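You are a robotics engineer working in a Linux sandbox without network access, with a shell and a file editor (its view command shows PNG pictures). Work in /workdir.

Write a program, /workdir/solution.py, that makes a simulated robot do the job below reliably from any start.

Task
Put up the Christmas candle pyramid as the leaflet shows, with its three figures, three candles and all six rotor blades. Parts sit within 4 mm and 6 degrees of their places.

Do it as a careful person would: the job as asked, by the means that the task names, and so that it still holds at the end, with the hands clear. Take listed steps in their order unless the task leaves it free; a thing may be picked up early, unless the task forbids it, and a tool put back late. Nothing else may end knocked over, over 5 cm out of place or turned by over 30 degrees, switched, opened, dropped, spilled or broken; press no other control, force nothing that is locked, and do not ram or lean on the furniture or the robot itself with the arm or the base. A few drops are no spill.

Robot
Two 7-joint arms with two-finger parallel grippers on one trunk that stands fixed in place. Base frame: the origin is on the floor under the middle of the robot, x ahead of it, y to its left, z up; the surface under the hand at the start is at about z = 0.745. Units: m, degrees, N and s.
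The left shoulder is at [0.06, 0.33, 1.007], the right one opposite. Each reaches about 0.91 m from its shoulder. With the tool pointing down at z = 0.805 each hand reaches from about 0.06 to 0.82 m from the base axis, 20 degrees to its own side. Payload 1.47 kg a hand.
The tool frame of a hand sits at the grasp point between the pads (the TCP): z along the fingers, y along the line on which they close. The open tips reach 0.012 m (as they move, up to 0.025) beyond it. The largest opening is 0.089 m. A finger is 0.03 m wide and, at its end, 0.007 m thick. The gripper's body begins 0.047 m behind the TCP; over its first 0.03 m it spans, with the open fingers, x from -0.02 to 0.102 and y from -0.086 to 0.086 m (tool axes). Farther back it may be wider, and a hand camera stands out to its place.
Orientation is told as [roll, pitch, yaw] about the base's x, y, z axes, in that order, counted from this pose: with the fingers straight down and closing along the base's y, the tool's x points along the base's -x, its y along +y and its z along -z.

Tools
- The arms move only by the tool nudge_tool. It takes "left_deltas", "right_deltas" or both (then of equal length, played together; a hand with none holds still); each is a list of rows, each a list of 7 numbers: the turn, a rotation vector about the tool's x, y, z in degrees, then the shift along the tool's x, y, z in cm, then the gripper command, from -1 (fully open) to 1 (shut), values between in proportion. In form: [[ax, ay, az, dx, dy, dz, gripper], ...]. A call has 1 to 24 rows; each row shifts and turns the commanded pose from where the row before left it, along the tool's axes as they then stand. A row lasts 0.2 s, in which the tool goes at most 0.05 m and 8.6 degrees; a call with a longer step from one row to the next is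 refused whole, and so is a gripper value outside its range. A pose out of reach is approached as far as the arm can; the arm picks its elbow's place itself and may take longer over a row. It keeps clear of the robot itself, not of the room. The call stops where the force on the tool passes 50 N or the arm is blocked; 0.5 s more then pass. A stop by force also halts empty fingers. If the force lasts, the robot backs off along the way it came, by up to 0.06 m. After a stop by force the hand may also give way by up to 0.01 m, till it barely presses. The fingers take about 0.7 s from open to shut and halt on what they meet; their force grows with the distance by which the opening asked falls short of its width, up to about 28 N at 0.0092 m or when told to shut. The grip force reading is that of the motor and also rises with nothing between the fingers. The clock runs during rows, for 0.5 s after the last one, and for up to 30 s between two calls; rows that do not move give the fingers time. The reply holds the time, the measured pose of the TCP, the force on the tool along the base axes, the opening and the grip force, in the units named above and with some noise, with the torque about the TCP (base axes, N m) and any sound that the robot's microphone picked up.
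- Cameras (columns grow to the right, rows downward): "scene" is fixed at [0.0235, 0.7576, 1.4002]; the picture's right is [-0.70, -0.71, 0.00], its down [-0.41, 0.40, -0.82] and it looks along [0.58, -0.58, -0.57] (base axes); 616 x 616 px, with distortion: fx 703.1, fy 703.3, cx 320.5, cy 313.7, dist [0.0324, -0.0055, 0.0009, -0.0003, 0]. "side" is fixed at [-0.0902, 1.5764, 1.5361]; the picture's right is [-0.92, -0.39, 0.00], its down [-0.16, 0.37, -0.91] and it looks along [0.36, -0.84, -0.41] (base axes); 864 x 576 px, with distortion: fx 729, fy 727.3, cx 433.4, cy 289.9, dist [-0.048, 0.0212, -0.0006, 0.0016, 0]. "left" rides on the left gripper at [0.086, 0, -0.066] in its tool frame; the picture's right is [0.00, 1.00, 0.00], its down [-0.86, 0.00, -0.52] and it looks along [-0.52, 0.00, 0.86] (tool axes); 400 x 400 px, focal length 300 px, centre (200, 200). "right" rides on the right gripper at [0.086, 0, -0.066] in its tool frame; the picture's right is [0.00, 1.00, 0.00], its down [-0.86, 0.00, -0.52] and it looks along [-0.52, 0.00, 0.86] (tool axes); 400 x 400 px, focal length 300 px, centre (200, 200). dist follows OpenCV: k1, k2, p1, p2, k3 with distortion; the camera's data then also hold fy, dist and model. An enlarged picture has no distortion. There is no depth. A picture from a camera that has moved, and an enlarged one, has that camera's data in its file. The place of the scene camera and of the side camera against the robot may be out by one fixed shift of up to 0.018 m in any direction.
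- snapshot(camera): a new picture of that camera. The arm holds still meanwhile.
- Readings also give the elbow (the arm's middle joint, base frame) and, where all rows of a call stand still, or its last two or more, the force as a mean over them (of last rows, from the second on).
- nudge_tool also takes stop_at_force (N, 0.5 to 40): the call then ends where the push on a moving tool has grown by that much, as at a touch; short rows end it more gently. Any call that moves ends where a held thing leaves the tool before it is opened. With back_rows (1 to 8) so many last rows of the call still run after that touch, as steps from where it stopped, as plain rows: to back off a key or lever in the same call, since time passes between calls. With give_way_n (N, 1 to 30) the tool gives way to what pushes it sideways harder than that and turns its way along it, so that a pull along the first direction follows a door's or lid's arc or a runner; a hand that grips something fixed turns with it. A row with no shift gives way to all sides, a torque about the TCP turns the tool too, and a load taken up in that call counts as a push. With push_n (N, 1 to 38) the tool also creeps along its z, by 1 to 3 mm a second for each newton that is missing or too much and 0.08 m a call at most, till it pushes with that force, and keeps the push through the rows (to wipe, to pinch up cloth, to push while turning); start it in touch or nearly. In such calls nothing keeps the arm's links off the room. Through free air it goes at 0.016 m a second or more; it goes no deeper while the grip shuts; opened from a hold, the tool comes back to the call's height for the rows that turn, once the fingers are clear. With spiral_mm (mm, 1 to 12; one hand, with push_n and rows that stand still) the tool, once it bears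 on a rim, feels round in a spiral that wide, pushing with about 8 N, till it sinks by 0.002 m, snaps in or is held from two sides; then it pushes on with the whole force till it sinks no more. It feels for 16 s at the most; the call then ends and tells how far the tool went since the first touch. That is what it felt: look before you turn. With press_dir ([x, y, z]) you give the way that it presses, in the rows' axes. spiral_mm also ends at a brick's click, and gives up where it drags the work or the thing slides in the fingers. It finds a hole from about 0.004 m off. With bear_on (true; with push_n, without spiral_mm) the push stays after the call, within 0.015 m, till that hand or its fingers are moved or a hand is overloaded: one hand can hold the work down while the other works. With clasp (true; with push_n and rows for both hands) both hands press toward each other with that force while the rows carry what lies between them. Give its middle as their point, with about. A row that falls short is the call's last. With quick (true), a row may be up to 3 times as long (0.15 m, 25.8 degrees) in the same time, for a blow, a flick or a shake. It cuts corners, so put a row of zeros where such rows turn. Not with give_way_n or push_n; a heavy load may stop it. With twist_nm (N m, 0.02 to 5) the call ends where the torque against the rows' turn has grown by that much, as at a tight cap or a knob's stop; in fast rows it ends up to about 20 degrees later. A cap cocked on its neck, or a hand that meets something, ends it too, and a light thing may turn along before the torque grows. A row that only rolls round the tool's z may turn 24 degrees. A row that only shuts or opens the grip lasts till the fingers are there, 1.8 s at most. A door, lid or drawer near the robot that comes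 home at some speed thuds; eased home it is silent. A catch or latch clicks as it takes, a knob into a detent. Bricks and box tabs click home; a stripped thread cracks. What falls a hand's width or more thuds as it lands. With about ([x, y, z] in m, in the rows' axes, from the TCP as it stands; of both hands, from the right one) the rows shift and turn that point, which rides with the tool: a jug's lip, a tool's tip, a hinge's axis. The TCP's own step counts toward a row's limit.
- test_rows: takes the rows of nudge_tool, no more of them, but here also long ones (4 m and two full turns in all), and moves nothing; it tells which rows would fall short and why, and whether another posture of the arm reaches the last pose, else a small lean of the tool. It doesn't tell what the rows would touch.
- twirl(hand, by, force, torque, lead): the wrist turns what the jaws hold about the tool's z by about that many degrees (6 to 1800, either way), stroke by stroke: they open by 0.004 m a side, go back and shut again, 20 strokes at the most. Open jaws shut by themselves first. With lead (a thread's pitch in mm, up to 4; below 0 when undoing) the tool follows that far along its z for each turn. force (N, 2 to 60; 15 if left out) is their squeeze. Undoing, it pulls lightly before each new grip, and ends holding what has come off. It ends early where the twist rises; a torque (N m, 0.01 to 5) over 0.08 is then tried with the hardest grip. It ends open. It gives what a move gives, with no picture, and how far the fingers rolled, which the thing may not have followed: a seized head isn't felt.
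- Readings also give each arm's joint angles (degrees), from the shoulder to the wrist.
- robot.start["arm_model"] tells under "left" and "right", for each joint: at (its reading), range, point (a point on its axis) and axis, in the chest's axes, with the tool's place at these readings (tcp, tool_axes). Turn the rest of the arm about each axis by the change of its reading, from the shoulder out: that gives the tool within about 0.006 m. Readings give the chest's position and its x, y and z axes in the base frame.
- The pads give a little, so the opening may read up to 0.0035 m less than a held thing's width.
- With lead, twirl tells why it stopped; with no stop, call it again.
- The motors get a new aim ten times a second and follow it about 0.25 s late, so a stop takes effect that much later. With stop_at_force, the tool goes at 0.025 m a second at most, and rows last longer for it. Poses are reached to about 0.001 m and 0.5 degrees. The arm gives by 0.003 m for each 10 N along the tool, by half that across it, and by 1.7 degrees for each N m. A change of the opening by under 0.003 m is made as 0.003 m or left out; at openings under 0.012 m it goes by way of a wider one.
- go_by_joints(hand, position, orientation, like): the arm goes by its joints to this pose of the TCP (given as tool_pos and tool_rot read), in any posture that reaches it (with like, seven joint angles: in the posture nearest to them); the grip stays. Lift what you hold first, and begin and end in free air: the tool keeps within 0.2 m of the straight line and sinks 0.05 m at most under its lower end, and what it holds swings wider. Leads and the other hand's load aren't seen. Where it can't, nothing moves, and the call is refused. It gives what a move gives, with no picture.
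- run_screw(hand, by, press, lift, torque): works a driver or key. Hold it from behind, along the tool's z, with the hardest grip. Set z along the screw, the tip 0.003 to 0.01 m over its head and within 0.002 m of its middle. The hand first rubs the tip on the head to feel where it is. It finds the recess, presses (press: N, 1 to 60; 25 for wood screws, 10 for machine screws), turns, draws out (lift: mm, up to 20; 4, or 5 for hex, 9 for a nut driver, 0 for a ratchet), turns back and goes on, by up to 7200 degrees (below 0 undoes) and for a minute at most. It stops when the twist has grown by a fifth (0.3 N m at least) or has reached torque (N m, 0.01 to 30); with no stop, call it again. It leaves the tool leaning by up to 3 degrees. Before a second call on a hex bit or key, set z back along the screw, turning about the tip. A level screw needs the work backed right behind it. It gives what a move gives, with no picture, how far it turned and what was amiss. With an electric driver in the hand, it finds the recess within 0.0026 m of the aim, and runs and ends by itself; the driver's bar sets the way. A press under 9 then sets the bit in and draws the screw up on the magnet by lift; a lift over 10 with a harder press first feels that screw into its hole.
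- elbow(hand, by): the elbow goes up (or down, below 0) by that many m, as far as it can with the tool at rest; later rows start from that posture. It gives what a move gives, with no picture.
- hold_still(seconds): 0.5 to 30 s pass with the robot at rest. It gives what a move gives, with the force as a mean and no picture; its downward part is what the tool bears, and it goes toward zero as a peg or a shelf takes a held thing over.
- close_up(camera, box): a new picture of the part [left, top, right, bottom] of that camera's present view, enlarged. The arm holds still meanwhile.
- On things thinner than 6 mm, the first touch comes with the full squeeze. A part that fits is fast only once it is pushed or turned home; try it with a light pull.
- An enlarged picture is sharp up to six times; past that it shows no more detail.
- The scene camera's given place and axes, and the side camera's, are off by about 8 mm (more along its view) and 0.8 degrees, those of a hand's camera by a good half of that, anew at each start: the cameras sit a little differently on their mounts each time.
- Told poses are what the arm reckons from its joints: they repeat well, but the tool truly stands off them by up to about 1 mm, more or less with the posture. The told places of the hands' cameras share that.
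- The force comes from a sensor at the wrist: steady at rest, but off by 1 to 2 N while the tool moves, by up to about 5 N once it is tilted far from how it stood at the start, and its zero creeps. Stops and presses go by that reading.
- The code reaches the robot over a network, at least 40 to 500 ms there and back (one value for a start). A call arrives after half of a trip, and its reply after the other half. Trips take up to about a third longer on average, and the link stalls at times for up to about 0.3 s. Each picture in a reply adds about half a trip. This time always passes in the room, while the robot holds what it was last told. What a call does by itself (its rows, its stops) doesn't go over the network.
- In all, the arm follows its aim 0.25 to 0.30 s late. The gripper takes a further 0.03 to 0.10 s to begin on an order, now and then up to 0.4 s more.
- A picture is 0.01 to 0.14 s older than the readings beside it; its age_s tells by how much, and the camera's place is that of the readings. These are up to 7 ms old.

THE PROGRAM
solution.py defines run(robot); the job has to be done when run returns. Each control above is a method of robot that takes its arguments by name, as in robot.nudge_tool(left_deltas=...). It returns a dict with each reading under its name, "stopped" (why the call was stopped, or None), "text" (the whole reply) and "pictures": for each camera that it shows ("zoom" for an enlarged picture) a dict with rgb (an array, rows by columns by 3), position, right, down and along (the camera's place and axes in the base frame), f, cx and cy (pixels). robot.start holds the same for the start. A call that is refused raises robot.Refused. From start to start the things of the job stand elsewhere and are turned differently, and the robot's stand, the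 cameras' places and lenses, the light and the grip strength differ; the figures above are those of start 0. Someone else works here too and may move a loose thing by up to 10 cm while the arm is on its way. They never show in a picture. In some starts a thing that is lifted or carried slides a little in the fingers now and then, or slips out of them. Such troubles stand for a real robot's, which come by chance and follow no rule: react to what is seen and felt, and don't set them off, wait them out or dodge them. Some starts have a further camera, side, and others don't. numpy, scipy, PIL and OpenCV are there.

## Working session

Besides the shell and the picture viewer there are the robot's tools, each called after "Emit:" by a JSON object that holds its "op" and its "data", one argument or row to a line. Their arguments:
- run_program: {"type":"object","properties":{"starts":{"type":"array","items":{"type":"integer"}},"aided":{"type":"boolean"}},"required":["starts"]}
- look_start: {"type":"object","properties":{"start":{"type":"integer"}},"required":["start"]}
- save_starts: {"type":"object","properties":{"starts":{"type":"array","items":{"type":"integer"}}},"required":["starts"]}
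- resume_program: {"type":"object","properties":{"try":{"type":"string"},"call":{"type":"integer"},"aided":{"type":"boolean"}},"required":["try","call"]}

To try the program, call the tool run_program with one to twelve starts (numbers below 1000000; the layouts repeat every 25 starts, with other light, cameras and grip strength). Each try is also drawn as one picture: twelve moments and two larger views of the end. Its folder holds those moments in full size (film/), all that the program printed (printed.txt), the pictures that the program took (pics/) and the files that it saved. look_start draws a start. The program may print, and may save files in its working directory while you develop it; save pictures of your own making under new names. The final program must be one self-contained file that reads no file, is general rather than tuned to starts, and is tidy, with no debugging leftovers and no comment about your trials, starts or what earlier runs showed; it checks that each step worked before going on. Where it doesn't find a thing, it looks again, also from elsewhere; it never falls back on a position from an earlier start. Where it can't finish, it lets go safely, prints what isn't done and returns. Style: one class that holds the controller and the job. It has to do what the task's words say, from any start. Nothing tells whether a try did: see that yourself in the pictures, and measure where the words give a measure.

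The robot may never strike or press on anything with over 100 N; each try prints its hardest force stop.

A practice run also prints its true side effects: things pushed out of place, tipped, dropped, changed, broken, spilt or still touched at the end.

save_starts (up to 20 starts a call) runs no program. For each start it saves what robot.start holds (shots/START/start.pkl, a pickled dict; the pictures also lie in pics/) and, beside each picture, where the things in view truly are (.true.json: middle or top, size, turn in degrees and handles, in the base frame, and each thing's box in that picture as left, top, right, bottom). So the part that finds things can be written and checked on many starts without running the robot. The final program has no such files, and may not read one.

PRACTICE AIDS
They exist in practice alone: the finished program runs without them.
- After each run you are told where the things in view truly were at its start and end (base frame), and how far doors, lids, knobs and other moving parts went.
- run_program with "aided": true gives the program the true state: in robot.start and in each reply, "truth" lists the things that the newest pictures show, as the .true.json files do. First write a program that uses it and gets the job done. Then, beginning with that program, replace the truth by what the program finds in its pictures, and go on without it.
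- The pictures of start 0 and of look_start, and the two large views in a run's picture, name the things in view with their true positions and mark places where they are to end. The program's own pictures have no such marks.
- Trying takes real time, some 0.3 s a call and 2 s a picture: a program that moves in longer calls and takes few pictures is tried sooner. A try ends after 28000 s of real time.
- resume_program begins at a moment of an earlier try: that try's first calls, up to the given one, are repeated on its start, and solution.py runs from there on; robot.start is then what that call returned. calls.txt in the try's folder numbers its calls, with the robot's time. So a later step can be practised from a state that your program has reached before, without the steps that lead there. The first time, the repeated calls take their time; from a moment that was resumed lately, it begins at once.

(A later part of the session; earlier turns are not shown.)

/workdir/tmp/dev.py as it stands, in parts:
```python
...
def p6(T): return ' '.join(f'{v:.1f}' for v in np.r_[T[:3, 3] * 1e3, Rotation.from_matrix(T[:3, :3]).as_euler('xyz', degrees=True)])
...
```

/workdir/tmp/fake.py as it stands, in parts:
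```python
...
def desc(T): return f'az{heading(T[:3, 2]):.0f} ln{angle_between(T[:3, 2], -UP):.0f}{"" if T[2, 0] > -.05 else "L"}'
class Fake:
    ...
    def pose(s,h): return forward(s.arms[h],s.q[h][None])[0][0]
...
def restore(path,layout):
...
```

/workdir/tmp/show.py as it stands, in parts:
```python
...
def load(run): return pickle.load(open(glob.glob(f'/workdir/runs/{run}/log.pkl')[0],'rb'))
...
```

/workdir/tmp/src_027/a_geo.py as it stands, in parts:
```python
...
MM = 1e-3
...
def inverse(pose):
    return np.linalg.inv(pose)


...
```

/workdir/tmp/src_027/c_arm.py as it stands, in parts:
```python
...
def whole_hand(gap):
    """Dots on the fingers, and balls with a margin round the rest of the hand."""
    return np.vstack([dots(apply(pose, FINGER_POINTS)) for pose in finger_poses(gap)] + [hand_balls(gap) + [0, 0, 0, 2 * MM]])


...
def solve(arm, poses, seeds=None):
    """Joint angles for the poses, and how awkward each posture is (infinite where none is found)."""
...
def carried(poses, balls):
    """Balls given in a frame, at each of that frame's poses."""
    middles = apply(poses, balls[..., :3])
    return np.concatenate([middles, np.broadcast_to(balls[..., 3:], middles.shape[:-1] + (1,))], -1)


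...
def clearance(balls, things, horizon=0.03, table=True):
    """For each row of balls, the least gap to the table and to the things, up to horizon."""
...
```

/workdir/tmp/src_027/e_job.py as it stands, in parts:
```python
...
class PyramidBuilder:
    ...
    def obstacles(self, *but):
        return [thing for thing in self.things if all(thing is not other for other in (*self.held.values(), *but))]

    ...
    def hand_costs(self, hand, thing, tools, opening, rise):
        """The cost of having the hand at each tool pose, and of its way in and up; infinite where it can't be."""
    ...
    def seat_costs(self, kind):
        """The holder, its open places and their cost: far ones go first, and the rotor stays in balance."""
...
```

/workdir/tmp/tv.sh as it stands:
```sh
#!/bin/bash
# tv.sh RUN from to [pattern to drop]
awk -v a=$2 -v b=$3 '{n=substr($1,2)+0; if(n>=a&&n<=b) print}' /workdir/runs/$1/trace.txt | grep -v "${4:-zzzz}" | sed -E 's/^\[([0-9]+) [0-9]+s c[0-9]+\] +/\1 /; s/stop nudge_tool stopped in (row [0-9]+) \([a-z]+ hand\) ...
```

```bash
cd /workdir; W=170 tmp/tv.sh 027_start29 590 650 'detect\|appraise\|hub p.*sup 0.[0-4]'; echo ....; W=170 tmp/tv.sh 027_start29 770 842 'detect\|appraise\|hub p.*sup 0.[0-5]'
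```

```text
590 fit#226 blade p [127, 128] sup 0.85 by [-0.2 -0.1 -0.3] [ 0.8 0.2 -0.4] -> 588.3 -276.9 762.9 -33.3 8.0 -104.7
590 fit#227 blade p [127, 128] sup 0.86 by [-0.2 -0.1 0. ] [-0.1 -0. 0.1] -> 588.0 -277.0 762.4 -33.3 7.9 -104.6
590 fit#228 blade p [127, 128] sup 0.85 by [0.2 0. 0.4] [ 0.1 0.1 -0.1] -> 588.3 -277.0 762.9 -33.4 8.1 -104.7
590 fit#229 blade p [127, 128] sup 0.77 by [0.3 0.2 0.5] [ 0. -0. -0.1] -> 593.6 -279.4 771.5 146.7 8.0 -104.7
596 dF [-0.3 0. -0.2]
596 lifted gap 0.0088 F [ 0.3 -0.4 -0.3]
602 fit#230 hub p [129] sup 0.78 by [ 2.2 -1.5 0.2] [-0.6 -1.1 -0.1] -> 683.4 48.2 888.3 0.6 0.8 -158.2
602 fit#233 hub p [129] sup 0.77 by [ 1.4 -0.2 0.1] [-0.5 -1.1 -0.1] -> 683.3 48.2 888.3 0.9 -0.3 -98.2
602 fit#236 hub p [129] sup 0.80 by [-0.1 -0.3 0. ] [-0.2 -0.8 -0.1] -> 683.3 48.1 888.2 0.0 -0.8 -38.2
602 fit#237 hub p [129] sup 0.81 by [ 0.7 -1.8 -0.2] [-0.3 -0.6 -0.1] -> 683.2 48.2 888.6 0.6 0.4 -158.2
602 fit#240 hub p [129] sup 0.78 by [ 0.9 -1.7 -0.2] [-0.4 -0.6 -0.1] -> 683.2 48.2 888.7 0.7 -0.3 -98.2
602 fit#243 hub p [129] sup 0.80 by [ 0.9 -1.4 -0.2] [-0.5 -0.6 -0.1] -> 683.2 48.1 888.6 0.0 -0.8 -38.2
603 fit#244 blade p [130] sup 0.68 by [-1. -0.1 0.4] [-0. 0.9 -0.4] -> 642.7 56.4 945.2 -0.4 23.6 -158.7
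603 fit#245 blade p [130] sup 0.68 by [-1.4 -0.3 -0.4] [-0.6 1.7 -0.4] -> 642.5 56.3 943.7 -0.1 22.6 -158.5
605 fit#246 hub p [129, 131] sup 0.77 by [ 0.1 -0.2 -0.4] [0.2 0.6 0. ] -> 683.1 48.1 888.2 0.2 -0.0 -158.2
605 fit#247 hub p [129, 131] sup 0.75 by [-0. 0.1 -0. ] [-0.3 -0.8 0. ] -> 683.4 48.0 888.9 0.8 0.6 -158.1
607 fit#248 blade p [132] sup 0.54 by [-0.8 0.6 0.7] [-0.1 0.8 -0.4] -> 666.0 41.9 921.5 0.8 0.7 -158.1
607 fit#249 blade p [132] sup 0.65 by [-1.1 0.5 1.9] [-1.2 2.4 -0.4] -> 665.6 41.7 921.1 1.2 -1.3 -158.1
607 SLID?
607 fit#250 hub p [129, 131, 132] sup 0.75 by [ 0. -0. -0.7] [ 0.3 0.8 -0.1] -> 683.0 48.1 888.1 0.2 -0.1 -158.2
607 fit#251 hub p [129, 131, 132] sup 0.74 by [ 0.1 0. -0. ] [-0.1 -0.1 0. ] -> 683.2 48.1 888.8 0.3 -0.0 -158.2
608 insert az20 lean16 seat 666.5 41.5 902.9 0.3 -0.0 -158.2 from -0.3 -0.1 15.0 0.1 0.2 0.1 F [ 0.7 -0.5 -0.1]
611 touch row 9 [[0.7, -0.6, 0.9]]
614 touch row 9 [[0.7, -0.7, 0.5]]
617 touch row 7 [[0.7, -0.7, 0.6]]
620 touch row 8 [[0.8, -0.8, 0.3]]
623 touch row 7 [[0.5, -0.7, 0.8]]
624 inserted False 0.8 0.6 26.2 -0.2 0.2 0.2 F [ 0.7 -0.6 -0.8]
624 pecks [[0.2, -0.4, 10.3], [-0.8, -0.2, 10.2], [0.8, -0.4, 10.6], [-0.1, -0.4, 10.3], [0.6, 0.6, 10.4]]
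624 SETBACK in place : the blade did not go in
626 fit#252 hub p [133] sup 0.78 by [ 1.8 0.5 -0.1] [-0.1 -0.8 0.2] -> 683.4 48.7 888.8 -0.1 0.7 142.0
626 fit#255 hub p [133] sup 0.79 by [ 0.1 0.5 -0.2] [-0.1 -0.4 0.2] -> 683.4 48.6 888.6 0.6 0.3 -158.0
626 fit#258 hub p [133] sup 0.81 by [-0.9 -1. -0.3] [-0.4 -0.1 0.2] -> 683.4 48.6 888.6 0.5 -0.4 -98.0
626 fit#259 hub p [133] sup 0.79 by [ 0.9 -1.3 -0.1] [-0.5 -0.6 0.3] -> 683.4 48.7 888.8 -0.0 0.8 142.1
626 fit#262 hub p [133] sup 0.78 by [ 1.1 -1.2 -0.2] [-0.4 -0.5 0.3] -> 683.4 48.7 888.7 0.6 0.3 -157.9
626 fit#265 hub p [133] sup 0.78 by [ 1. -0.9 -0.1] [-0.5 -0.5 0.2] -> 683.4 48.7 888.8 0.6 -0.4 -98.0
627 fit#266 blade p [134] sup 0.71 by [ 0.2 0.4 -0.4] [ 0.6 -0.1 -0.3] -> 643.8 55.5 946.3 0.2 26.3 -158.0
627 fit#267 blade p [134] sup 0.75 by [-0.3 0.1 -2.6] [ 0. 0.7 -0.3] -> 643.6 55.4 943.3 0.5 25.2 -158.0
635 fit#268 finger p [135] sup 0.72 by [ 0.4 0.2 -0.7] [ 0. 0. -0.] -> 0.1 0.3 -0.6 0.0 0.0 -0.0
635 fit#269 blade p [134, 135] sup 0.67 by [-1.6 -0.3 -1.4] [ 0.1 1.8 -0.3] -> 642.6 54.9 943.8 -0.1 24.3 -158.2
635 fit#270 blade p [134, 135] sup 0.67 by [ 4.1 1.9 -9.3] [ 5.4 -11.2 -0.3] -> 642.6 55.0 943.8 -0.1 24.3 -158.2
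635 fit#271 blade p [134, 135] sup 0.66 by [-8.8 -3.1 4.9] [-5.1 14.7 -0.4] -> 642.6 55.0 943.8 -0.0 24.4 -158.2
635 fit#272 blade p [134, 135] sup 0.45 by [1.8 0.8 6.6] [ 1.3 -3. -0.4] -> 638.9 53.3 950.6 0.5 -0.8 -158.2
635 fit#273 blade p [134, 135] sup 0.28 by [-2.2 -0.8 4.3] [-1.4 4.6 -0.2] -> 647.8 57.0 956.3 0.7 51.2 -157.6
635 MEASURED 2 2.1 0.1 -1.9 -0.6 -1.6 -0.6
637 fit#274 hub p [133, 135, 136] sup 0.69 by [-0.2 -0.3 -0.5] [ 0.5 -0.4 0.1] -> 683.4 48.6 888.1 0.2 0.9 -157.9
637 fit#275 hub p [133, 135, 136] sup 0.66 by [-0.1 0.1 -0. ] [-0.5 -1.2 0.1] -> 683.8 48.5 888.9 1.1 1.8 -157.8
641 fit#276 blade p [137] sup 0.73 by [ 0.2 0.3 -0. ] [ 0.5 0.1 -0.2] -> 666.3 42.3 920.3 0.8 2.1 -158.0
641 fit#277 blade p [137] sup 0.74 by [0.7 0.6 1.1] [ 0.4 0.5 -0.1] -> 666.8 42.5 921.1 0.8 1.7 -157.9
641 fit#278 hub p [133, 135, 136, 137] sup 0.70 by [ 0.1 -0.2 -0.7] [ 0.5 1.2 -0.1] -> 683.4 48.6 888.2 0.3 0.9 -157.9
641 fit#279 hub p [133, 135, 136, 137] sup 0.66 by [-0. 0.1 -0. ] [-0.1 -0.8 0.1] -> 683.7 48.6 888.9 0.7 1.6 -157.8
642 insert az18 lean18 seat 666.6 41.8 902.3 0.7 1.6 -157.8 from -0.1 -0.3 14.7 -0.2 0.1 -0.1 F [ 1. -0.6 -0.4]
645 touch row 19 [[1.2, -0.7, 0.6]]
646 inserted True -0.8 0.3 -1.7 0.1 0.5 -0.0 F [ 0.4 -0.7 4.9]
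646 pecks [[0.5, -0.1, -1.3], [-0.8, 0.3, -1.7]]
646 letgo gap 0.0088 F [ 0.4 -0.7 4.9]
649 fit#283 hub p [138] sup 0.76 by [-3.3 -1.1 -0.1] [ 0.3 -3.3 0.5] -> 681.8 47.6 888.9 1.7 4.8 -157.3
649 fit#290 hub p [138] sup 0.77 by [ 2.5 -0.5 0.1] [-1.6 0.2 0.3] -> 681.7 47.7 889.0 1.4 4.9 -157.4
649 fit#294 blade p [138] sup 0.87 by [-0.1 -0.2 0.3] [-0.2 -0.6 0.1] -> 663.8 40.6 902.0 1.8 9.4 -157.1
649 VERIFIED blade True
649 TAKE blade 759.9 -295.6 756.2 -33.6 8.1 -33.1 right cost 3.5 w9 s4 az-77 lean41 
....
772 fit#419 blade p [162] sup 0.93 by [0.9 1.4 0.6] [1. 0.1 0.3] -> 566.8 -116.9 766.6 -1.5 2.7 -89.9
774 fit#420 blade p [162, 163] sup 0.87 by [ 0. 0.4 -0.6] [ 0.9 -1.6 -0.3] -> 567.0 -116.5 766.6 0.1 3.6 -90.1
780 dF [ 0.1 -0.1 0. ]
780 lifted gap 0.0092 F [ 0.6 -0.6 -0.1]
787 fit#424 hub p [164] sup 0.74 by [-1.4 -1.4 0.9] [-0.3 -0.4 -0.3] -> 681.4 48.7 889.6 0.7 -0.1 -157.4
787 fit#431 hub p [164] sup 0.74 by [-0.8 -1. 0.8] [-0.7 -0.2 -0.3] -> 681.4 48.7 889.6 0.7 -0.1 -157.4
788 fit#435 blade p [165] sup 0.58 by [ 0.1 0.5 -0. ] [ 0.7 -0.2 -0.7] -> 628.3 91.1 945.4 -0.2 24.9 142.0
788 fit#436 blade p [165] sup 0.70 by [-0.3 -0.8 -6.5] [-2.9 -1.7 -0.7] -> 627.5 91.0 941.3 2.0 28.2 143.1
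788 SLID?
796 fit#437 finger p [166] sup 0.00 by [0. 0. 0.] [0. 0. 0.] -> 0.0 0.0 0.0 0.0 0.0 0.0
796 fit#438 blade p [165] sup 0.65 by [-3.1 3.2 3.7] [ 4.9 4.9 -0.9] -> 626.3 92.7 944.0 -0.4 18.2 141.8
796 fit#439 blade p [165] sup 0.70 by [ 0.5 0.6 -0.1] [ 0.7 0.6 -1.5] -> 625.3 93.1 941.0 0.3 10.2 141.4
796 fit#440 blade p [165] sup 0.66 by [-0.4 0.4 1.8] [ 2.2 3.1 -1.2] -> 631.4 88.4 949.5 0.8 35.3 142.2
796 fit#441 blade p [165] sup 0.57 by [ 1.3 -0.5 0.3] [ 0.3 0.1 -0.9] -> 622.1 95.8 938.9 0.4 -5.1 141.9
796 fit#442 blade p [165] sup 0.54 by [-1.2 0.3 -0. ] [ 0.7 1.6 -1.4] -> 631.7 87.8 955.2 1.4 53.4 142.6
796 MEASURED 1 5.3 0.5 -2.6 0.5 -14.9 -1.6
798 fit#443 hub p [164, 167] sup 0.70 by [ 0.4 -0.6 -0.9] [0.2 0.3 0.3] -> 681.7 48.2 888.7 0.4 -0.3 -157.1
800 fit#444 blade p [168] sup 0.46 by [-0.2 -0.5 -0. ] [-0.5 0.3 -0.2] -> 667.5 58.9 921.1 1.1 0.6 142.8
800 fit#445 blade p [168] sup 0.71 by [ 2.5 -4.1 -10.3] [-10.7 -11.1 0.9] -> 670.1 56.6 922.9 2.5 15.8 144.1
800 SLID?
800 fit#446 hub p [164, 167, 168] sup 0.66 by [-0. -0. 0.1] [ 0.1 0. -0. ] -> 681.7 48.2 888.7 0.4 -0.3 -157.1
801 insert az-35 lean60 seat 667.3 59.1 902.7 0.5 0.2 142.9 from 0.1 0.0 15.0 0.2 0.1 -0.1 F [ 0.9 -1. -0.3]
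804 touch row 11 [[0.9, -0.5, 1.2]]
807 touch row 10 [[0.9, -0.6, 1.0]]
810 touch row 11 [[0.8, -0.6, 1.2]]
813 touch row 10 [[0.9, -0.4, 1.0]]
816 touch row 11 [[0.8, -0.6, 1.1]]
817 inserted False -0.0 0.7 25.5 -0.2 -0.0 -0.2 F [ 1. -0.3 -0.8]
817 pecks [[0.4, -0.6, 7.3], [-1.2, -0.6, 7.6], [0.9, -0.2, 7.2], [1.0, -1.5, 7.4], [-0.3, 0.2, 7.4]]
817 SETBACK in place : the blade did not go in
819 fit#450 hub p [169] sup 0.65 by [-0.6 -0. 0.4] [ 0. -0.4 -1.9] -> 681.2 48.1 889.1 0.5 0.1 -159.0
819 fit#457 hub p [169] sup 0.65 by [-1. -1.6 0.3] [-0.4 -0.2 -1.9] -> 681.1 48.2 889.2 0.5 0.1 -159.0
820 fit#461 blade p [170] sup 0.64 by [-0.1 -0.3 -0.2] [-0.8 0.2 -0.8] -> 681.6 104.5 946.3 -0.1 25.3 142.4
820 fit#462 blade p [170] sup 0.68 by [-0. -0.3 -1.9] [-0.6 -0.8 -0.2] -> 681.6 104.8 945.2 -1.0 26.1 142.6
828 fit#463 finger p [171] sup 0.33 by [-1.8 0.1 -1.7] [-0. -0. -0.] -> -1.7 0.1 -1.8 -0.0 -0.0 -0.0
828 fit#464 blade p [170, 171] sup 0.54 by [ 4.7 -4.6 -9.5] [-7.4 -9.1 0.4] -> 683.6 103.4 945.2 -0.4 36.8 143.5
828 fit#465 blade p [170, 171] sup 0.41 by [ 1.5 -1.5 -2.6] [-1. -1. -0.2] -> 680.0 105.9 940.9 -0.3 12.5 142.9
828 fit#466 blade p [170, 171] sup 0.60 by [-0.4 -0.4 -0.8] [1.5 2.4 0.3] -> 685.2 102.4 948.4 -1.2 36.2 143.0
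828 fit#467 blade p [170, 171] sup 0.56 by [ 0.4 -1.1 -1.1] [-0.2 1. 0.3] -> 674.7 109.6 937.7 0.7 -5.7 143.4
828 fit#468 blade p [170, 171] sup 0.55 by [-9.6 5.3 0.1] [3.7 6.7 0.4] -> 680.4 105.5 953.2 -0.9 47.5 143.4
828 MEASURED 2 -4.6 0.2 0.1 -0.3 11.2 0.3
832 fit#469 hub p [169, 171, 172] sup 0.68 by [ 0.9 -0.9 -1. ] [0.1 0.5 0.2] -> 681.8 47.4 888.2 0.2 -0.3 -158.8
832 fit#470 hub p [169, 171, 172] sup 0.66 by [-0.1 0.2 -0. ] [-0.1 0.2 0. ] -> 681.7 47.5 888.9 0.2 -0.6 -158.8
834 fit#471 blade p [173] sup 0.60 by [ 0.5 0.2 -0.1] [ 0.4 -0.7 0.2] -> 668.8 58.9 920.3 -0.2 0.2 141.5
834 fit#472 blade p [173] sup 0.58 by [-0.9 1.3 2.3] [ 0.7 -0.2 0.2] -> 667.3 60.1 922.3 -0.2 -0.3 141.5
834 fit#473 hub p [169, 171, 172, 173] sup 0.69 by [ 0.1 -0.1 -0.4] [ 0.1 -0.1 0.1] -> 681.8 47.5 888.5 0.2 -0.5 -158.6
834 fit#474 hub p [169, 171, 172, 173] sup 0.69 by [-0.1 0.1 -0. ] [-0. 0. 0.] -> 681.7 47.5 888.9 0.1 -0.5 -158.6
835 insert az-38 lean49 seat 667.7 58.8 902.9 0.5 -0.1 141.4 from -0.1 -0.4 15.2 -0.1 0.1 0.1 F [ 0.9 -0.6 -0.8]
838 inserted True -0.3 -0.4 -6.4 -0.3 0.3 0.1 F [ 0.5 -0.5 3.4]
838 pecks [[-0.9, -0.2, -3.1], [-0.3, -0.4, -6.4]]
838 letgo gap 0.0088 F [ 0.5 -0.5 3.4]
841 fit#475 hub p [174] sup 0.66 by [-0.9 0.5 0.2] [-3. -5.1 0. ] -> 681.1 48.5 889.1 -0.7 5.4 141.4
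841 fit#478 hub p [174] sup 0.77 by [-2.8 2.1 0.8] [-2.9 -5.2 0.1] -> 681.1 48.4 889.7 4.8 3.3 -158.4
841 fit#481 hub p [174] sup 0.68 by [-4.9 1.4 1. ] [-2.9 -4.3 0.1] -> 680.9 48.4 889.9 4.9 -2.8 -98.7
841 fit#482 hub p [174] sup 0.66 by [-3.8 -5.7 0.4] [ 2.5 -5.4 0.2] -> 681.1 48.4 889.3 -0.4 5.5 141.3
841 fit#485 hub p [174] sup 0.77 by [ 1.1 -3.6 0.9] [ 0.2 -0.4 0. ] -> 681.0 48.4 889.8 4.9 3.3 -158.4
841 fit#488 hub p [174] sup 0.68 by [2. 2. 1.2] [-5.4 0.8 -0.1] -> 681.0 48.5 890.1 5.0 -2.6 -98.6
841 fit#489 blade p [174] sup 0.86 by [-0.3 -0.2 0.6] [-0.4 0.1 0.6] -> 665.8 60.6 902.6 -0.1 10.1 142.0
841 VERIFIED blade True
841 TAKE blade 697.8 -240.1 764.6 -2.2 1.6 -90.1 right cost 3.7 w9 s4 az-93 lean33 
```

```bash
cd /workdir; python3 tmp/show.py 027_start29 2 1 p166 p171 437 463; cat > tmp/t1.py <<'E'
exec(open('/workdir/tmp/fake.py').read())
for ck in (605,623,640,657):
    r,b=restore(f'/workdir/runs/027_start66/ck{ck}.pkl',66)
    h='right'; load=b.held[h]; holder,seats,extras=b.seat_costs('blade')
    print(ck,p6(load.in_hand).round(1),load.slack)
    for seat in seats:
        tools=(holder.pose@seat@inverse(load.in_hand))[None]
        for op in (load.width+2*load.slack, load.width+4*MM):
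            print('  ',desc(tools[0]),'solve',solve(b.arms[h],tools)[1].round(1),'gap',(clearance(carried(tools,whole_hand(op)),b.obstacles(load))*1e3).round(1), b.hand_costs(h,load,tools,op,0.031).round(1))
E
OMP_NUM_THREADS=1 python3 tmp/t1.py
```

```text
605 [  -0.4    0.    33.6 -179.9   24.9 -179.9] 0.004
   az43 ln25 solve [0.2] gap [0.9] [inf]
   az43 ln25 solve [0.2] gap [0.9] [inf]
   az102 ln26 solve [0.2] gap [0.9] [inf]
   az102 ln26 solve [0.2] gap [1.5] [1.4]
   az-140 ln25 solve [inf] gap [0.7] [inf]
   az-140 ln25 solve [inf] gap [1.4] [inf]
   az-79 ln24 solve [0.7] gap [0.1] [inf]
   az-79 ln24 solve [0.7] gap [1.] [inf]
623 [  -0.8    0.    33.3 -180.    24.8 -179.8] 0.004
   az43 ln25 solve [0.2] gap [0.4] [inf]
   az43 ln25 solve [0.2] gap [0.7] [inf]
   az102 ln25 solve [0.2] gap [0.7] [inf]
   az102 ln25 solve [0.2] gap [1.] [1.7]
   az-140 ln25 solve [inf] gap [0.2] [inf]
   az-140 ln25 solve [inf] gap [1.1] [inf]
   az-79 ln24 solve [0.6] gap [-0.] [inf]
   az-79 ln24 solve [0.6] gap [0.5] [inf]
640 [  -1.     0.1   33.1 -179.6   25.  -179.7] 0.004
   az43 ln25 solve [0.2] gap [0.3] [inf]
   az43 ln25 solve [0.2] gap [0.7] [inf]
   az102 ln26 solve [0.2] gap [0.6] [inf]
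   az102 ln26 solve [0.2] gap [0.8] [inf]
   az-139 ln25 solve [inf] gap [0.2] [inf]
   az-139 ln25 solve [inf] gap [1.] [inf]
   az-78 ln24 solve [0.6] gap [-0.2] [inf]
   az-78 ln24 solve [0.6] gap [0.3] [inf]
657 [ -1.9  -0.   33.9 179.9  25.4 180. ] 0.004
   az42 ln26 solve [0.2] gap [0.7] [inf]
   az42 ln26 solve [0.2] gap [1.1] [1.6]
   az101 ln26 solve [0.2] gap [1.7] [1.4]
   az101 ln26 solve [0.2] gap [1.7] [1.4]
   az-140 ln25 solve [inf] gap [1.2] [inf]
   az-140 ln25 solve [inf] gap [1.3] [inf]
   az-79 ln25 solve [0.7] gap [1.] [inf]
   az-79 ln25 solve [0.7] gap [0.9] [inf]
```

View /workdir/tmp/a.png

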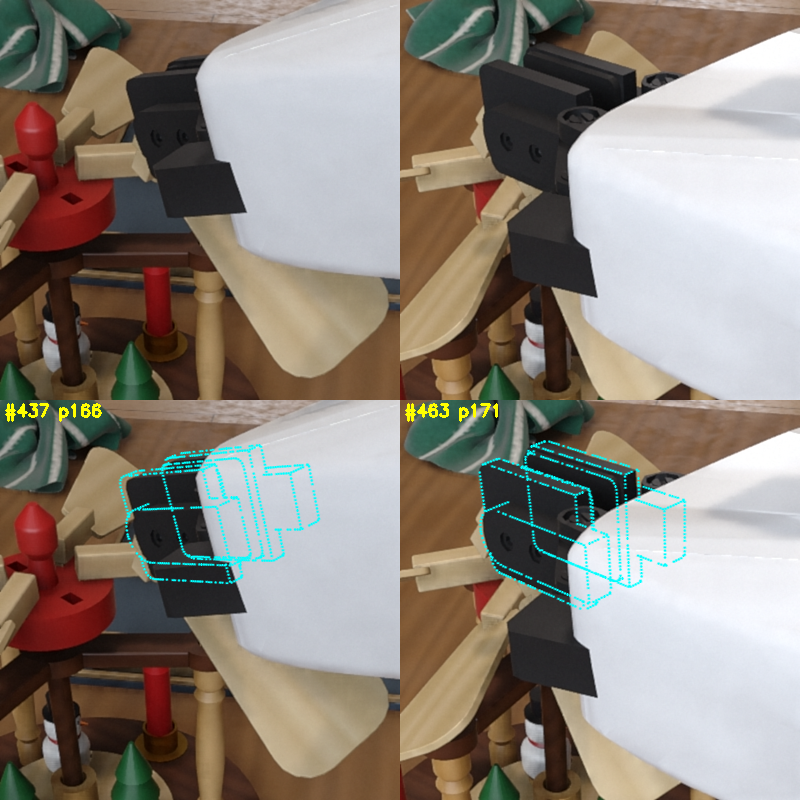

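```bash
cd /workdir; W=170 tmp/tv.sh 027_start51 725 785 'detect\|appraise\|hub p'; echo ....; W=170 tmp/tv.sh 027_start29 420 460 'detect\|appraise\|hub p'; echo ...;  W=170 tmp/tv.sh 027_start29 497 520 'detect\|appraise\|hub p'; echo ...; W=170 tmp/tv.sh 027_start57 335 392 'detect\|appraise\|hub p'
```

```text
726 fit#368 blade p [150] sup 0.85 by [-0. 0.1 0.6] [-0.6 0.2 -0. ] -> 690.0 -26.7 905.1 0.4 4.6 82.5
726 VERIFIED blade True
726 TAKE blade 807.5 -440.6 770.8 -30.5 17.7 119.3 right cost 7.9 w9 s4 az-5 lean38 STOP 642.4 199.0 764.4 -32.0 10.0 180.0
733 fit#369 blade p [151] sup 0.87 by [ 3.3 0.4 -2. ] [6.9 0.9 6. ] -> 814.8 -438.7 763.9 -33.5 11.4 124.5
733 fit#370 blade p [151] sup 0.90 by [0.1 0.7 0. ] [ 1.9 -0. 0.6] -> 815.3 -437.9 760.2 -34.6 9.8 124.9
735 fit#371 blade p [151, 152] sup 0.87 by [-0.1 0.6 -2.7] [-0.2 2.5 0.2] -> 815.5 -437.2 756.4 -32.4 8.5 125.5
735 fit#372 blade p [151, 152] sup 0.88 by [-0.1 -0. 0.1] [0.2 0.4 0.1] -> 815.6 -437.2 756.2 -32.2 8.2 125.6
735 fit#373 blade p [151, 152] sup 0.74 by [ 0. -0.1 0.1] [-0.2 0.4 -0. ] -> 810.3 -439.5 765.1 148.0 8.4 125.5
741 dF [-0.4 0.3 -0.3]
741 lifted gap 0.0092 F [-0.1 -0.3 1.4]
741 PUTDOWN blade
748 letgo gap 0.0092 F [ 1.6 -0.1 3.7]
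750 TAKE blade 815.7 -437.4 756.4 -32.3 7.9 125.5 right cost 3.5 w9 s4 az-29 lean60 
756 fit#374 blade p [153] sup 0.03 by [-1.2 0.1 -0.2] [ 0.6 -0.1 -1.5] -> 813.5 -438.0 755.8 -32.7 7.5 123.9
756 LOSE blade
756 SETBACK in take : the blade is not where it was
756 SEARCH ['blade'] 1
768 fit#375 blade tray p [154, 155, 156] sup 0.87 by [ 1. -0.3 -1.1] [ 0. 0.1 -0.2] -> 601.2 -325.3 744.4 0.1 0.1 -0.3
768 fit#376 blade tray p [154, 155, 156] sup 0.86 by [ 0.1 -0.1 -0. ] [0. 0.1 0. ] -> 601.3 -325.4 744.8 0.1 0.1 -0.3
768 racks []
768 ENTER [('blade', 0.15, 719, -277, 760, 5)] 
768 TAKE blade 643.2 198.9 763.3 -32.2 9.7 179.8 right cost 3.3 w9 s4 az25 lean62 
774 fit#377 blade p [157] sup 0.92 by [ 0.3 0.2 -0.2] [2. 1.1 0.1] -> 643.5 199.0 762.2 -34.2 8.6 179.6
779 fit#378 blade p [157, 158] sup 0.92 by [ 0.2 -0. -0.1] [-0.9 -0.1 -0.1] -> 643.7 198.9 762.2 -33.3 8.8 179.6
779 fit#379 blade p [157, 158] sup 0.91 by [ 0. -0. -0.] [-0.1 -0. -0. ] -> 643.7 198.9 762.2 -33.2 8.8 179.6
779 fit#380 blade p [157, 158] sup 0.80 by [-0. 0. -0.1] [-0.2 0. -0.1] -> 642.3 193.2 770.7 146.9 8.7 179.6
785 dF [-0.1 -0.2 -0.2]
785 lifted gap 0.0092 F [-0.1 -0.7 1.8]
....
423 fit#147 plinth p [91] sup 0.49 by [-0.6 -0.2 -0.3] [ 0. 0. -0.] -> 681.4 49.2 744.6 0.2 0.2 128.6
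423 fit#148 plinth p [91] sup 0.48 by [-0.1 -0.1 -0. ] [-0. 0. -0.] -> 681.3 49.1 745.0 0.2 0.2 128.6
424 fit#149 pillar p [92] sup 0.59 by [-0.6 0. -0.2] [ 0.1 0.2 -0.1] -> 700.2 -16.7 792.0 -0.3 -24.8 -21.3
424 fit#150 pillar p [92] sup 0.64 by [-0.4 0. -2. ] [-0. -0. -0.2] -> 700.6 -16.8 790.3 -0.3 -25.1 -21.4
426 fit#151 plinth p [91, 93] sup 0.73 by [ 0.3 0.1 -0.8] [0.1 0. 0.1] -> 681.6 49.3 744.3 0.2 0.1 128.8
426 fit#152 plinth p [91, 93] sup 0.72 by [ 0. -0.1 -0. ] [0.1 0.1 0.1] -> 681.6 49.1 744.9 0.2 0.1 128.9
428 fit#153 pillar p [94] sup 0.60 by [-0.3 -0.2 -0.1] [0. 0.4 0. ] -> 723.9 -3.4 768.7 -0.4 0.0 -21.3
428 fit#154 pillar p [94] sup 0.68 by [-1.1 0.1 -2.4] [ 0. -0. 0.1] -> 723.6 -3.2 766.4 -0.3 -0.3 -21.3
428 fit#155 plinth p [91, 93, 94] sup 0.73 by [-0.1 0.1 -0.9] [ 0.1 -0. 0. ] -> 681.4 49.3 744.1 0.2 0.0 128.9
428 fit#156 plinth p [91, 93, 94] sup 0.71 by [ 0. -0.2 -0. ] [0.1 0. 0.1] -> 681.5 49.2 744.8 0.1 -0.1 129.0
429 insert az-21 lean15 seat 723.0 -2.1 750.7 -0.0 0.1 -21.0 from 0.2 0.1 13.7 0.1 -0.0 0.2 F [-0.2 -0.9 0. ]
431 touch row 10 [[-0.1, -1.0, 0.1]]
434 touch row 10 [[-0.6, -0.8, -0.2]]
437 touch row 12 [[-0.6, -0.6, 0.1]]
440 touch row 9 [[-0.4, -1.4, 0.4]]
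443 touch row 9 [[-0.3, -0.6, -0.5]]
444 inserted False 0.5 -1.0 25.6 -0.0 0.2 0.2 F [-0.5 -0.9 -0.5]
444 pecks [[0.1, 0.0, 6.4], [0.5, 0.1, 6.9], [-1.6, -0.1, 6.6], [-0.5, 0.8, 7.8], [-0.2, -1.0, 7.8]]
444 SETBACK in place : the pillar did not go in
446 fit#157 plinth p [95] sup 0.51 by [-0. 0.1 -0.3] [-0. 0. -0.2] -> 681.4 49.2 744.5 0.1 -0.1 128.8
447 fit#158 pillar p [96] sup 0.62 by [-0.2 -0.3 0. ] [-0.1 -0.4 0.1] -> 700.9 -17.3 794.0 0.1 -25.7 -20.9
447 fit#159 pillar p [96] sup 0.65 by [-0.1 -0.3 -1.4] [-0.2 -0.6 0.1] -> 701.3 -17.4 792.7 0.1 -25.9 -20.8
455 fit#160 finger p [97] sup 0.81 by [ 1.4 1.9 -0.3] [-0. 0. 0.] -> 1.4 1.6 -0.3 -0.0 0.0 0.0
455 fit#161 pillar p [96, 97] sup 0.67 by [-0.3 -0.2 0.3] [-0. -0.3 0.1] -> 700.8 -17.1 794.3 0.1 -25.6 -20.9
455 fit#162 pillar p [96, 97] sup 0.64 by [ 8.3 -3.5 3.2] [ -5.1 -13.4 0.2] -> 700.7 -17.1 794.3 0.1 -25.5 -20.8
455 fit#163 pillar p [96, 97] sup 0.64 by [-8. 2.7 -4.6] [ 4.9 12.7 0.2] -> 700.8 -17.1 794.3 0.1 -25.6 -20.8
455 fit#164 pillar p [96, 97] sup 0.22 by [-1.4 -0.1 -1.4] [-0.4 0.9 0.1] -> 649.4 1.3 783.3 -0.6 5.4 -20.9
455 fit#165 pillar p [96, 97] sup 0.22 by [1.2 0.2 2.9] [-0.1 -0.9 0.4] -> 740.7 -31.0 831.6 0.4 -56.1 -20.9
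455 MEASURED 2 0.3 -0.2 0.4 0.1 -0.3 0.1
457 fit#166 plinth p [95, 97, 98] sup 0.74 by [-0. -0.1 0.2] [ 0.1 -0. -0. ] -> 681.4 49.1 744.7 0.0 -0.2 128.8
459 fit#167 pillar p [99] sup 0.63 by [ 0.6 0.7 -0.1] [ 0. -0.1 -0.2] -> 721.8 -2.8 768.7 -0.0 0.0 -21.5
459 fit#168 pillar p [99] sup 0.67 by [ 0.2 1. -1.3] [-0.2 -0.3 -0.4] -> 721.6 -2.8 767.5 -0.2 -0.2 -21.7
459 fit#169 plinth p [95, 97, 98, 99] sup 0.72 by [-0. 0.2 -0.4] [ 0.1 -0. -0. ] -> 681.4 49.3 744.3 -0.1 -0.2 128.8
459 fit#170 plinth p [95, 97, 98, 99] sup 0.69 by [-0. -0.2 -0. ] [0.1 0. 0.1] -> 681.4 49.1 744.9 -0.1 -0.3 128.9
460 insert az-20 lean15 seat 722.8 -2.3 750.6 0.3 0.2 -21.1 from -0.6 -0.3 15.4 0.2 -0.1 0.3 F [-0.3 -0.6 0.2]
...
499 fit#191 shaft p [107] sup 0.92 by [-0.4 -0.2 -1. ] [-0. 0. 0.] -> 681.8 48.7 776.1 -0.1 -0.0 -7.6
499 VERIFIED shaft True
499 TAKE yoke 538.1 372.8 750.7 -0.5 0.4 -120.0 left cost 1.8 w16 s4 az-59 lean4 
505 fit#192 yoke p [108] sup 0.76 by [-0.5 -0.3 -0.2] [-1.1 -0.1 0. ] -> 537.6 372.4 750.2 0.2 -0.6 -120.0
505 fit#193 yoke p [108] sup 0.76 by [-0.1 0.1 -0. ] [-0.2 0.2 -0. ] -> 537.5 372.5 751.1 0.1 -0.8 -120.0
507 fit#194 yoke p [108, 109] sup 0.40 by [ 0. -0.1 -0.7] [ 0.4 0. -0. ] -> 537.5 372.4 750.5 -0.1 -0.5 -120.0
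507 fit#195 yoke p [108, 109] sup 0.41 by [-0. 0.1 -0. ] [-0.1 0.1 0. ] -> 537.5 372.5 751.0 -0.2 -0.6 -120.0
507 LOSE yoke
507 SETBACK in take : the yoke is not where it was
507 SEARCH ['yoke'] 1
519 fit#196 frame tray p [110, 111, 112] sup 0.95 by [0.4 0.6 0.5] [-0. 0. 0.2] -> 601.0 325.5 744.6 0.0 0.0 0.1
519 racks []
519 ENTER [('yoke', 0.22, 591, 324, 751, 0)] 
519 TAKE yoke 590.7 324.0 751.4 -0.1 -0.0 -4.0 left cost 1.8 w16 s4 az55 lean5 
...
335 fit#104 pillar p [73, 74] sup 0.55 by [ 0.9 -0.2 -0.3] [ 0.2 -0.9 0.1] -> 750.3 365.4 750.3 0.1 -0.0 0.0
341 dF [ 0.2 0. -0.1]
341 lifted gap 0.0141 F [ 0.7 -0.5 -0.3]
346 fit#105 plinth p [75] sup 0.62 by [-0.3 -0.1 -1.2] [ 0. 0. -0.1] -> 701.6 7.9 744.3 0.0 0.2 -160.0
346 fit#106 plinth p [75] sup 0.62 by [-0.2 0.1 -0. ] [0. 0. 0.] -> 701.4 8.1 744.8 -0.0 0.2 -160.0
347 fit#107 pillar p [76] sup 0.62 by [-0.6 0.2 -0.2] [0.1 0.2 0.1] -> 639.9 76.1 793.4 0.3 -24.9 -9.7
347 fit#108 pillar p [76] sup 0.63 by [-0.5 0.2 -1. ] [0.1 0.1 0.2] -> 640.1 76.0 792.6 0.3 -25.0 -9.6
349 fit#109 plinth p [75, 77] sup 0.82 by [ 0.6 -0.2 -1. ] [-0. 0. -0.1] -> 702.0 7.9 743.8 -0.0 0.1 -160.1
349 fit#110 plinth p [75, 77] sup 0.80 by [ 0.2 -0. -0. ] [-0. -0.1 -0.1] -> 702.2 7.9 744.7 0.0 0.2 -160.2
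351 fit#111 pillar p [78] sup 0.66 by [-0.5 -1.5 0.3] [ 0.1 -0.1 0.1] -> 652.3 49.8 767.8 0.1 -0.6 -9.8
351 fit#112 pillar p [78] sup 0.70 by [-0.3 -1.6 0.9] [ 0.1 -0. 0.1] -> 652.5 49.9 768.4 0.1 -0.4 -9.9
351 fit#113 plinth p [75, 77, 78] sup 0.79 by [-0.1 0.1 -0.7] [0. 0. 0.1] -> 702.0 7.9 744.0 -0.0 0.2 -160.1
351 fit#114 plinth p [75, 77, 78] sup 0.77 by [ 0.2 -0. -0. ] [-0. -0. -0.] -> 702.3 7.9 744.8 0.0 0.2 -160.1
352 insert az-9 lean15 seat 651.8 50.4 750.7 0.1 -0.2 -10.1 from -0.7 0.5 14.7 0.2 0.2 0.2 F [ 0.5 -0.3 -0.2]
355 touch row 10 [[0.4, -0.9, 0.1]]
358 touch row 9 [[0.7, -0.3, 0.7]]
361 touch row 10 [[1.0, -0.7, 0.3]]
364 touch row 8 [[0.5, -0.2, 0.1]]
367 touch row 10 [[0.6, -0.3, -0.2]]
368 inserted False 0.2 -1.4 26.0 -0.0 -0.1 0.2 F [ 0.6 -0.3 -0.2]
368 pecks [[-0.4, -1.0, 6.9], [2.2, 0.1, 9.1], [-0.6, -0.9, 7.1], [-0.7, 1.8, 8.7], [-0.0, -1.4, 6.4]]
368 SETBACK in place : the pillar did not go in
370 fit#115 plinth p [79] sup 0.62 by [-0.4 0.1 -0.5] [0. 0. 0.1] -> 701.9 8.0 744.3 -0.0 0.2 -160.0
370 fit#116 plinth p [79] sup 0.61 by [-0.2 0.2 -0. ] [0. 0.1 0. ] -> 701.7 8.2 744.8 -0.1 0.2 -160.0
371 fit#117 pillar p [80] sup 0.60 by [-0.5 1.1 -0.2] [0.3 0.1 0. ] -> 640.4 76.5 792.8 0.1 -24.9 -10.2
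371 fit#118 pillar p [80] sup 0.64 by [-0.4 1. -1.6] [ 0.3 -0.1 -0.1] -> 640.7 76.4 791.6 0.2 -25.1 -10.4
379 fit#119 finger p [81] sup 0.64 by [ 0.1 2.1 -0.4] [-0. 0. 0.] -> 0.1 1.6 -0.4 -0.0 0.0 0.0
379 fit#120 pillar p [80, 81] sup 0.66 by [-0.4 1.1 0.6] [0.2 0.2 0.1] -> 640.4 76.5 793.7 0.1 -24.8 -10.2
379 fit#121 pillar p [80, 81] sup 0.51 by [ 9.1 -0.9 3.5] [ -1.7 -12.8 0.2] -> 640.1 76.8 793.2 0.5 -23.9 -10.1
379 fit#122 pillar p [80, 81] sup 0.66 by [-8.4 2.5 -4.5] [ 2.7 13.9 -0. ] -> 640.4 76.5 793.7 0.2 -24.8 -10.2
379 fit#123 pillar p [80, 81] sup 0.20 by [ 6.2 -1.1 -0.2] [-1. -4.5 0.1] -> 600.6 82.2 783.6 -0.2 0.4 -10.1
379 fit#124 pillar p [80, 81] sup 0.17 by [-0.6 -0.2 -1.1] [ 0.4 5.2 -0.6] -> 676.9 67.6 821.7 -1.0 -49.8 -9.9
379 MEASURED 2 -0.5 1.3 0.8 0.2 0.2 -0.1
381 fit#125 plinth p [79, 81, 82] sup 0.74 by [ 0.2 -0.1 -1. ] [-0.1 0. -0.2] -> 701.8 8.1 743.8 0.1 0.1 -160.1
381 fit#126 plinth p [79, 81, 82] sup 0.71 by [ 0.1 -0. -0. ] [-0.2 -0.1 -0. ] -> 702.0 8.0 744.7 0.3 0.1 -160.2
383 fit#127 pillar p [83] sup 0.69 by [ 0.3 -0.9 -0.3] [-0.1 -0.1 0. ] -> 651.2 49.0 768.1 -0.3 -0.4 -10.0
383 fit#128 pillar p [83] sup 0.73 by [-0.1 -0.9 -1.3] [-0.1 -0.2 0.2] -> 651.1 49.0 767.1 -0.3 -0.6 -9.8
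383 fit#129 plinth p [79, 81, 82, 83] sup 0.72 by [-0.1 0.1 -0.6] [0. 0. 0.1] -> 701.9 8.1 744.1 0.3 0.1 -160.1
383 fit#130 plinth p [79, 81, 82, 83] sup 0.70 by [ 0.2 -0. -0. ] [-0.1 -0.1 -0. ] -> 702.1 8.0 745.0 0.4 0.1 -160.1
384 insert az-11 lean16 seat 651.6 50.6 750.6 -0.3 -0.3 -10.1 from -0.9 -0.2 14.6 -0.0 -0.1 0.1 F [ 0.6 -0.4 -0.1]
387 touch row 18 [[1.0, -0.4, 0.2]]
388 inserted True 0.6 -0.5 -1.9 0.1 -0.3 0.2 F [-0.4 0.4 6.2]
388 pecks [[-0.5, -0.3, -1.6], [0.6, -0.5, -1.9]]
388 letgo gap 0.0141 F [-0.4 0.4 6.2]
391 fit#131 pillar p [84] sup 0.66 by [ 0.2 -0.7 -0.8] [ 0.4 0.2 -0. ] -> 651.6 50.3 749.7 0.1 -0.1 -10.2
391 VERIFIED pillar True
391 TAKE pillar 750.9 306.0 750.0 0.2 -0.2 0.0 left cost 0.8 w14 s4 az1 lean15 
```

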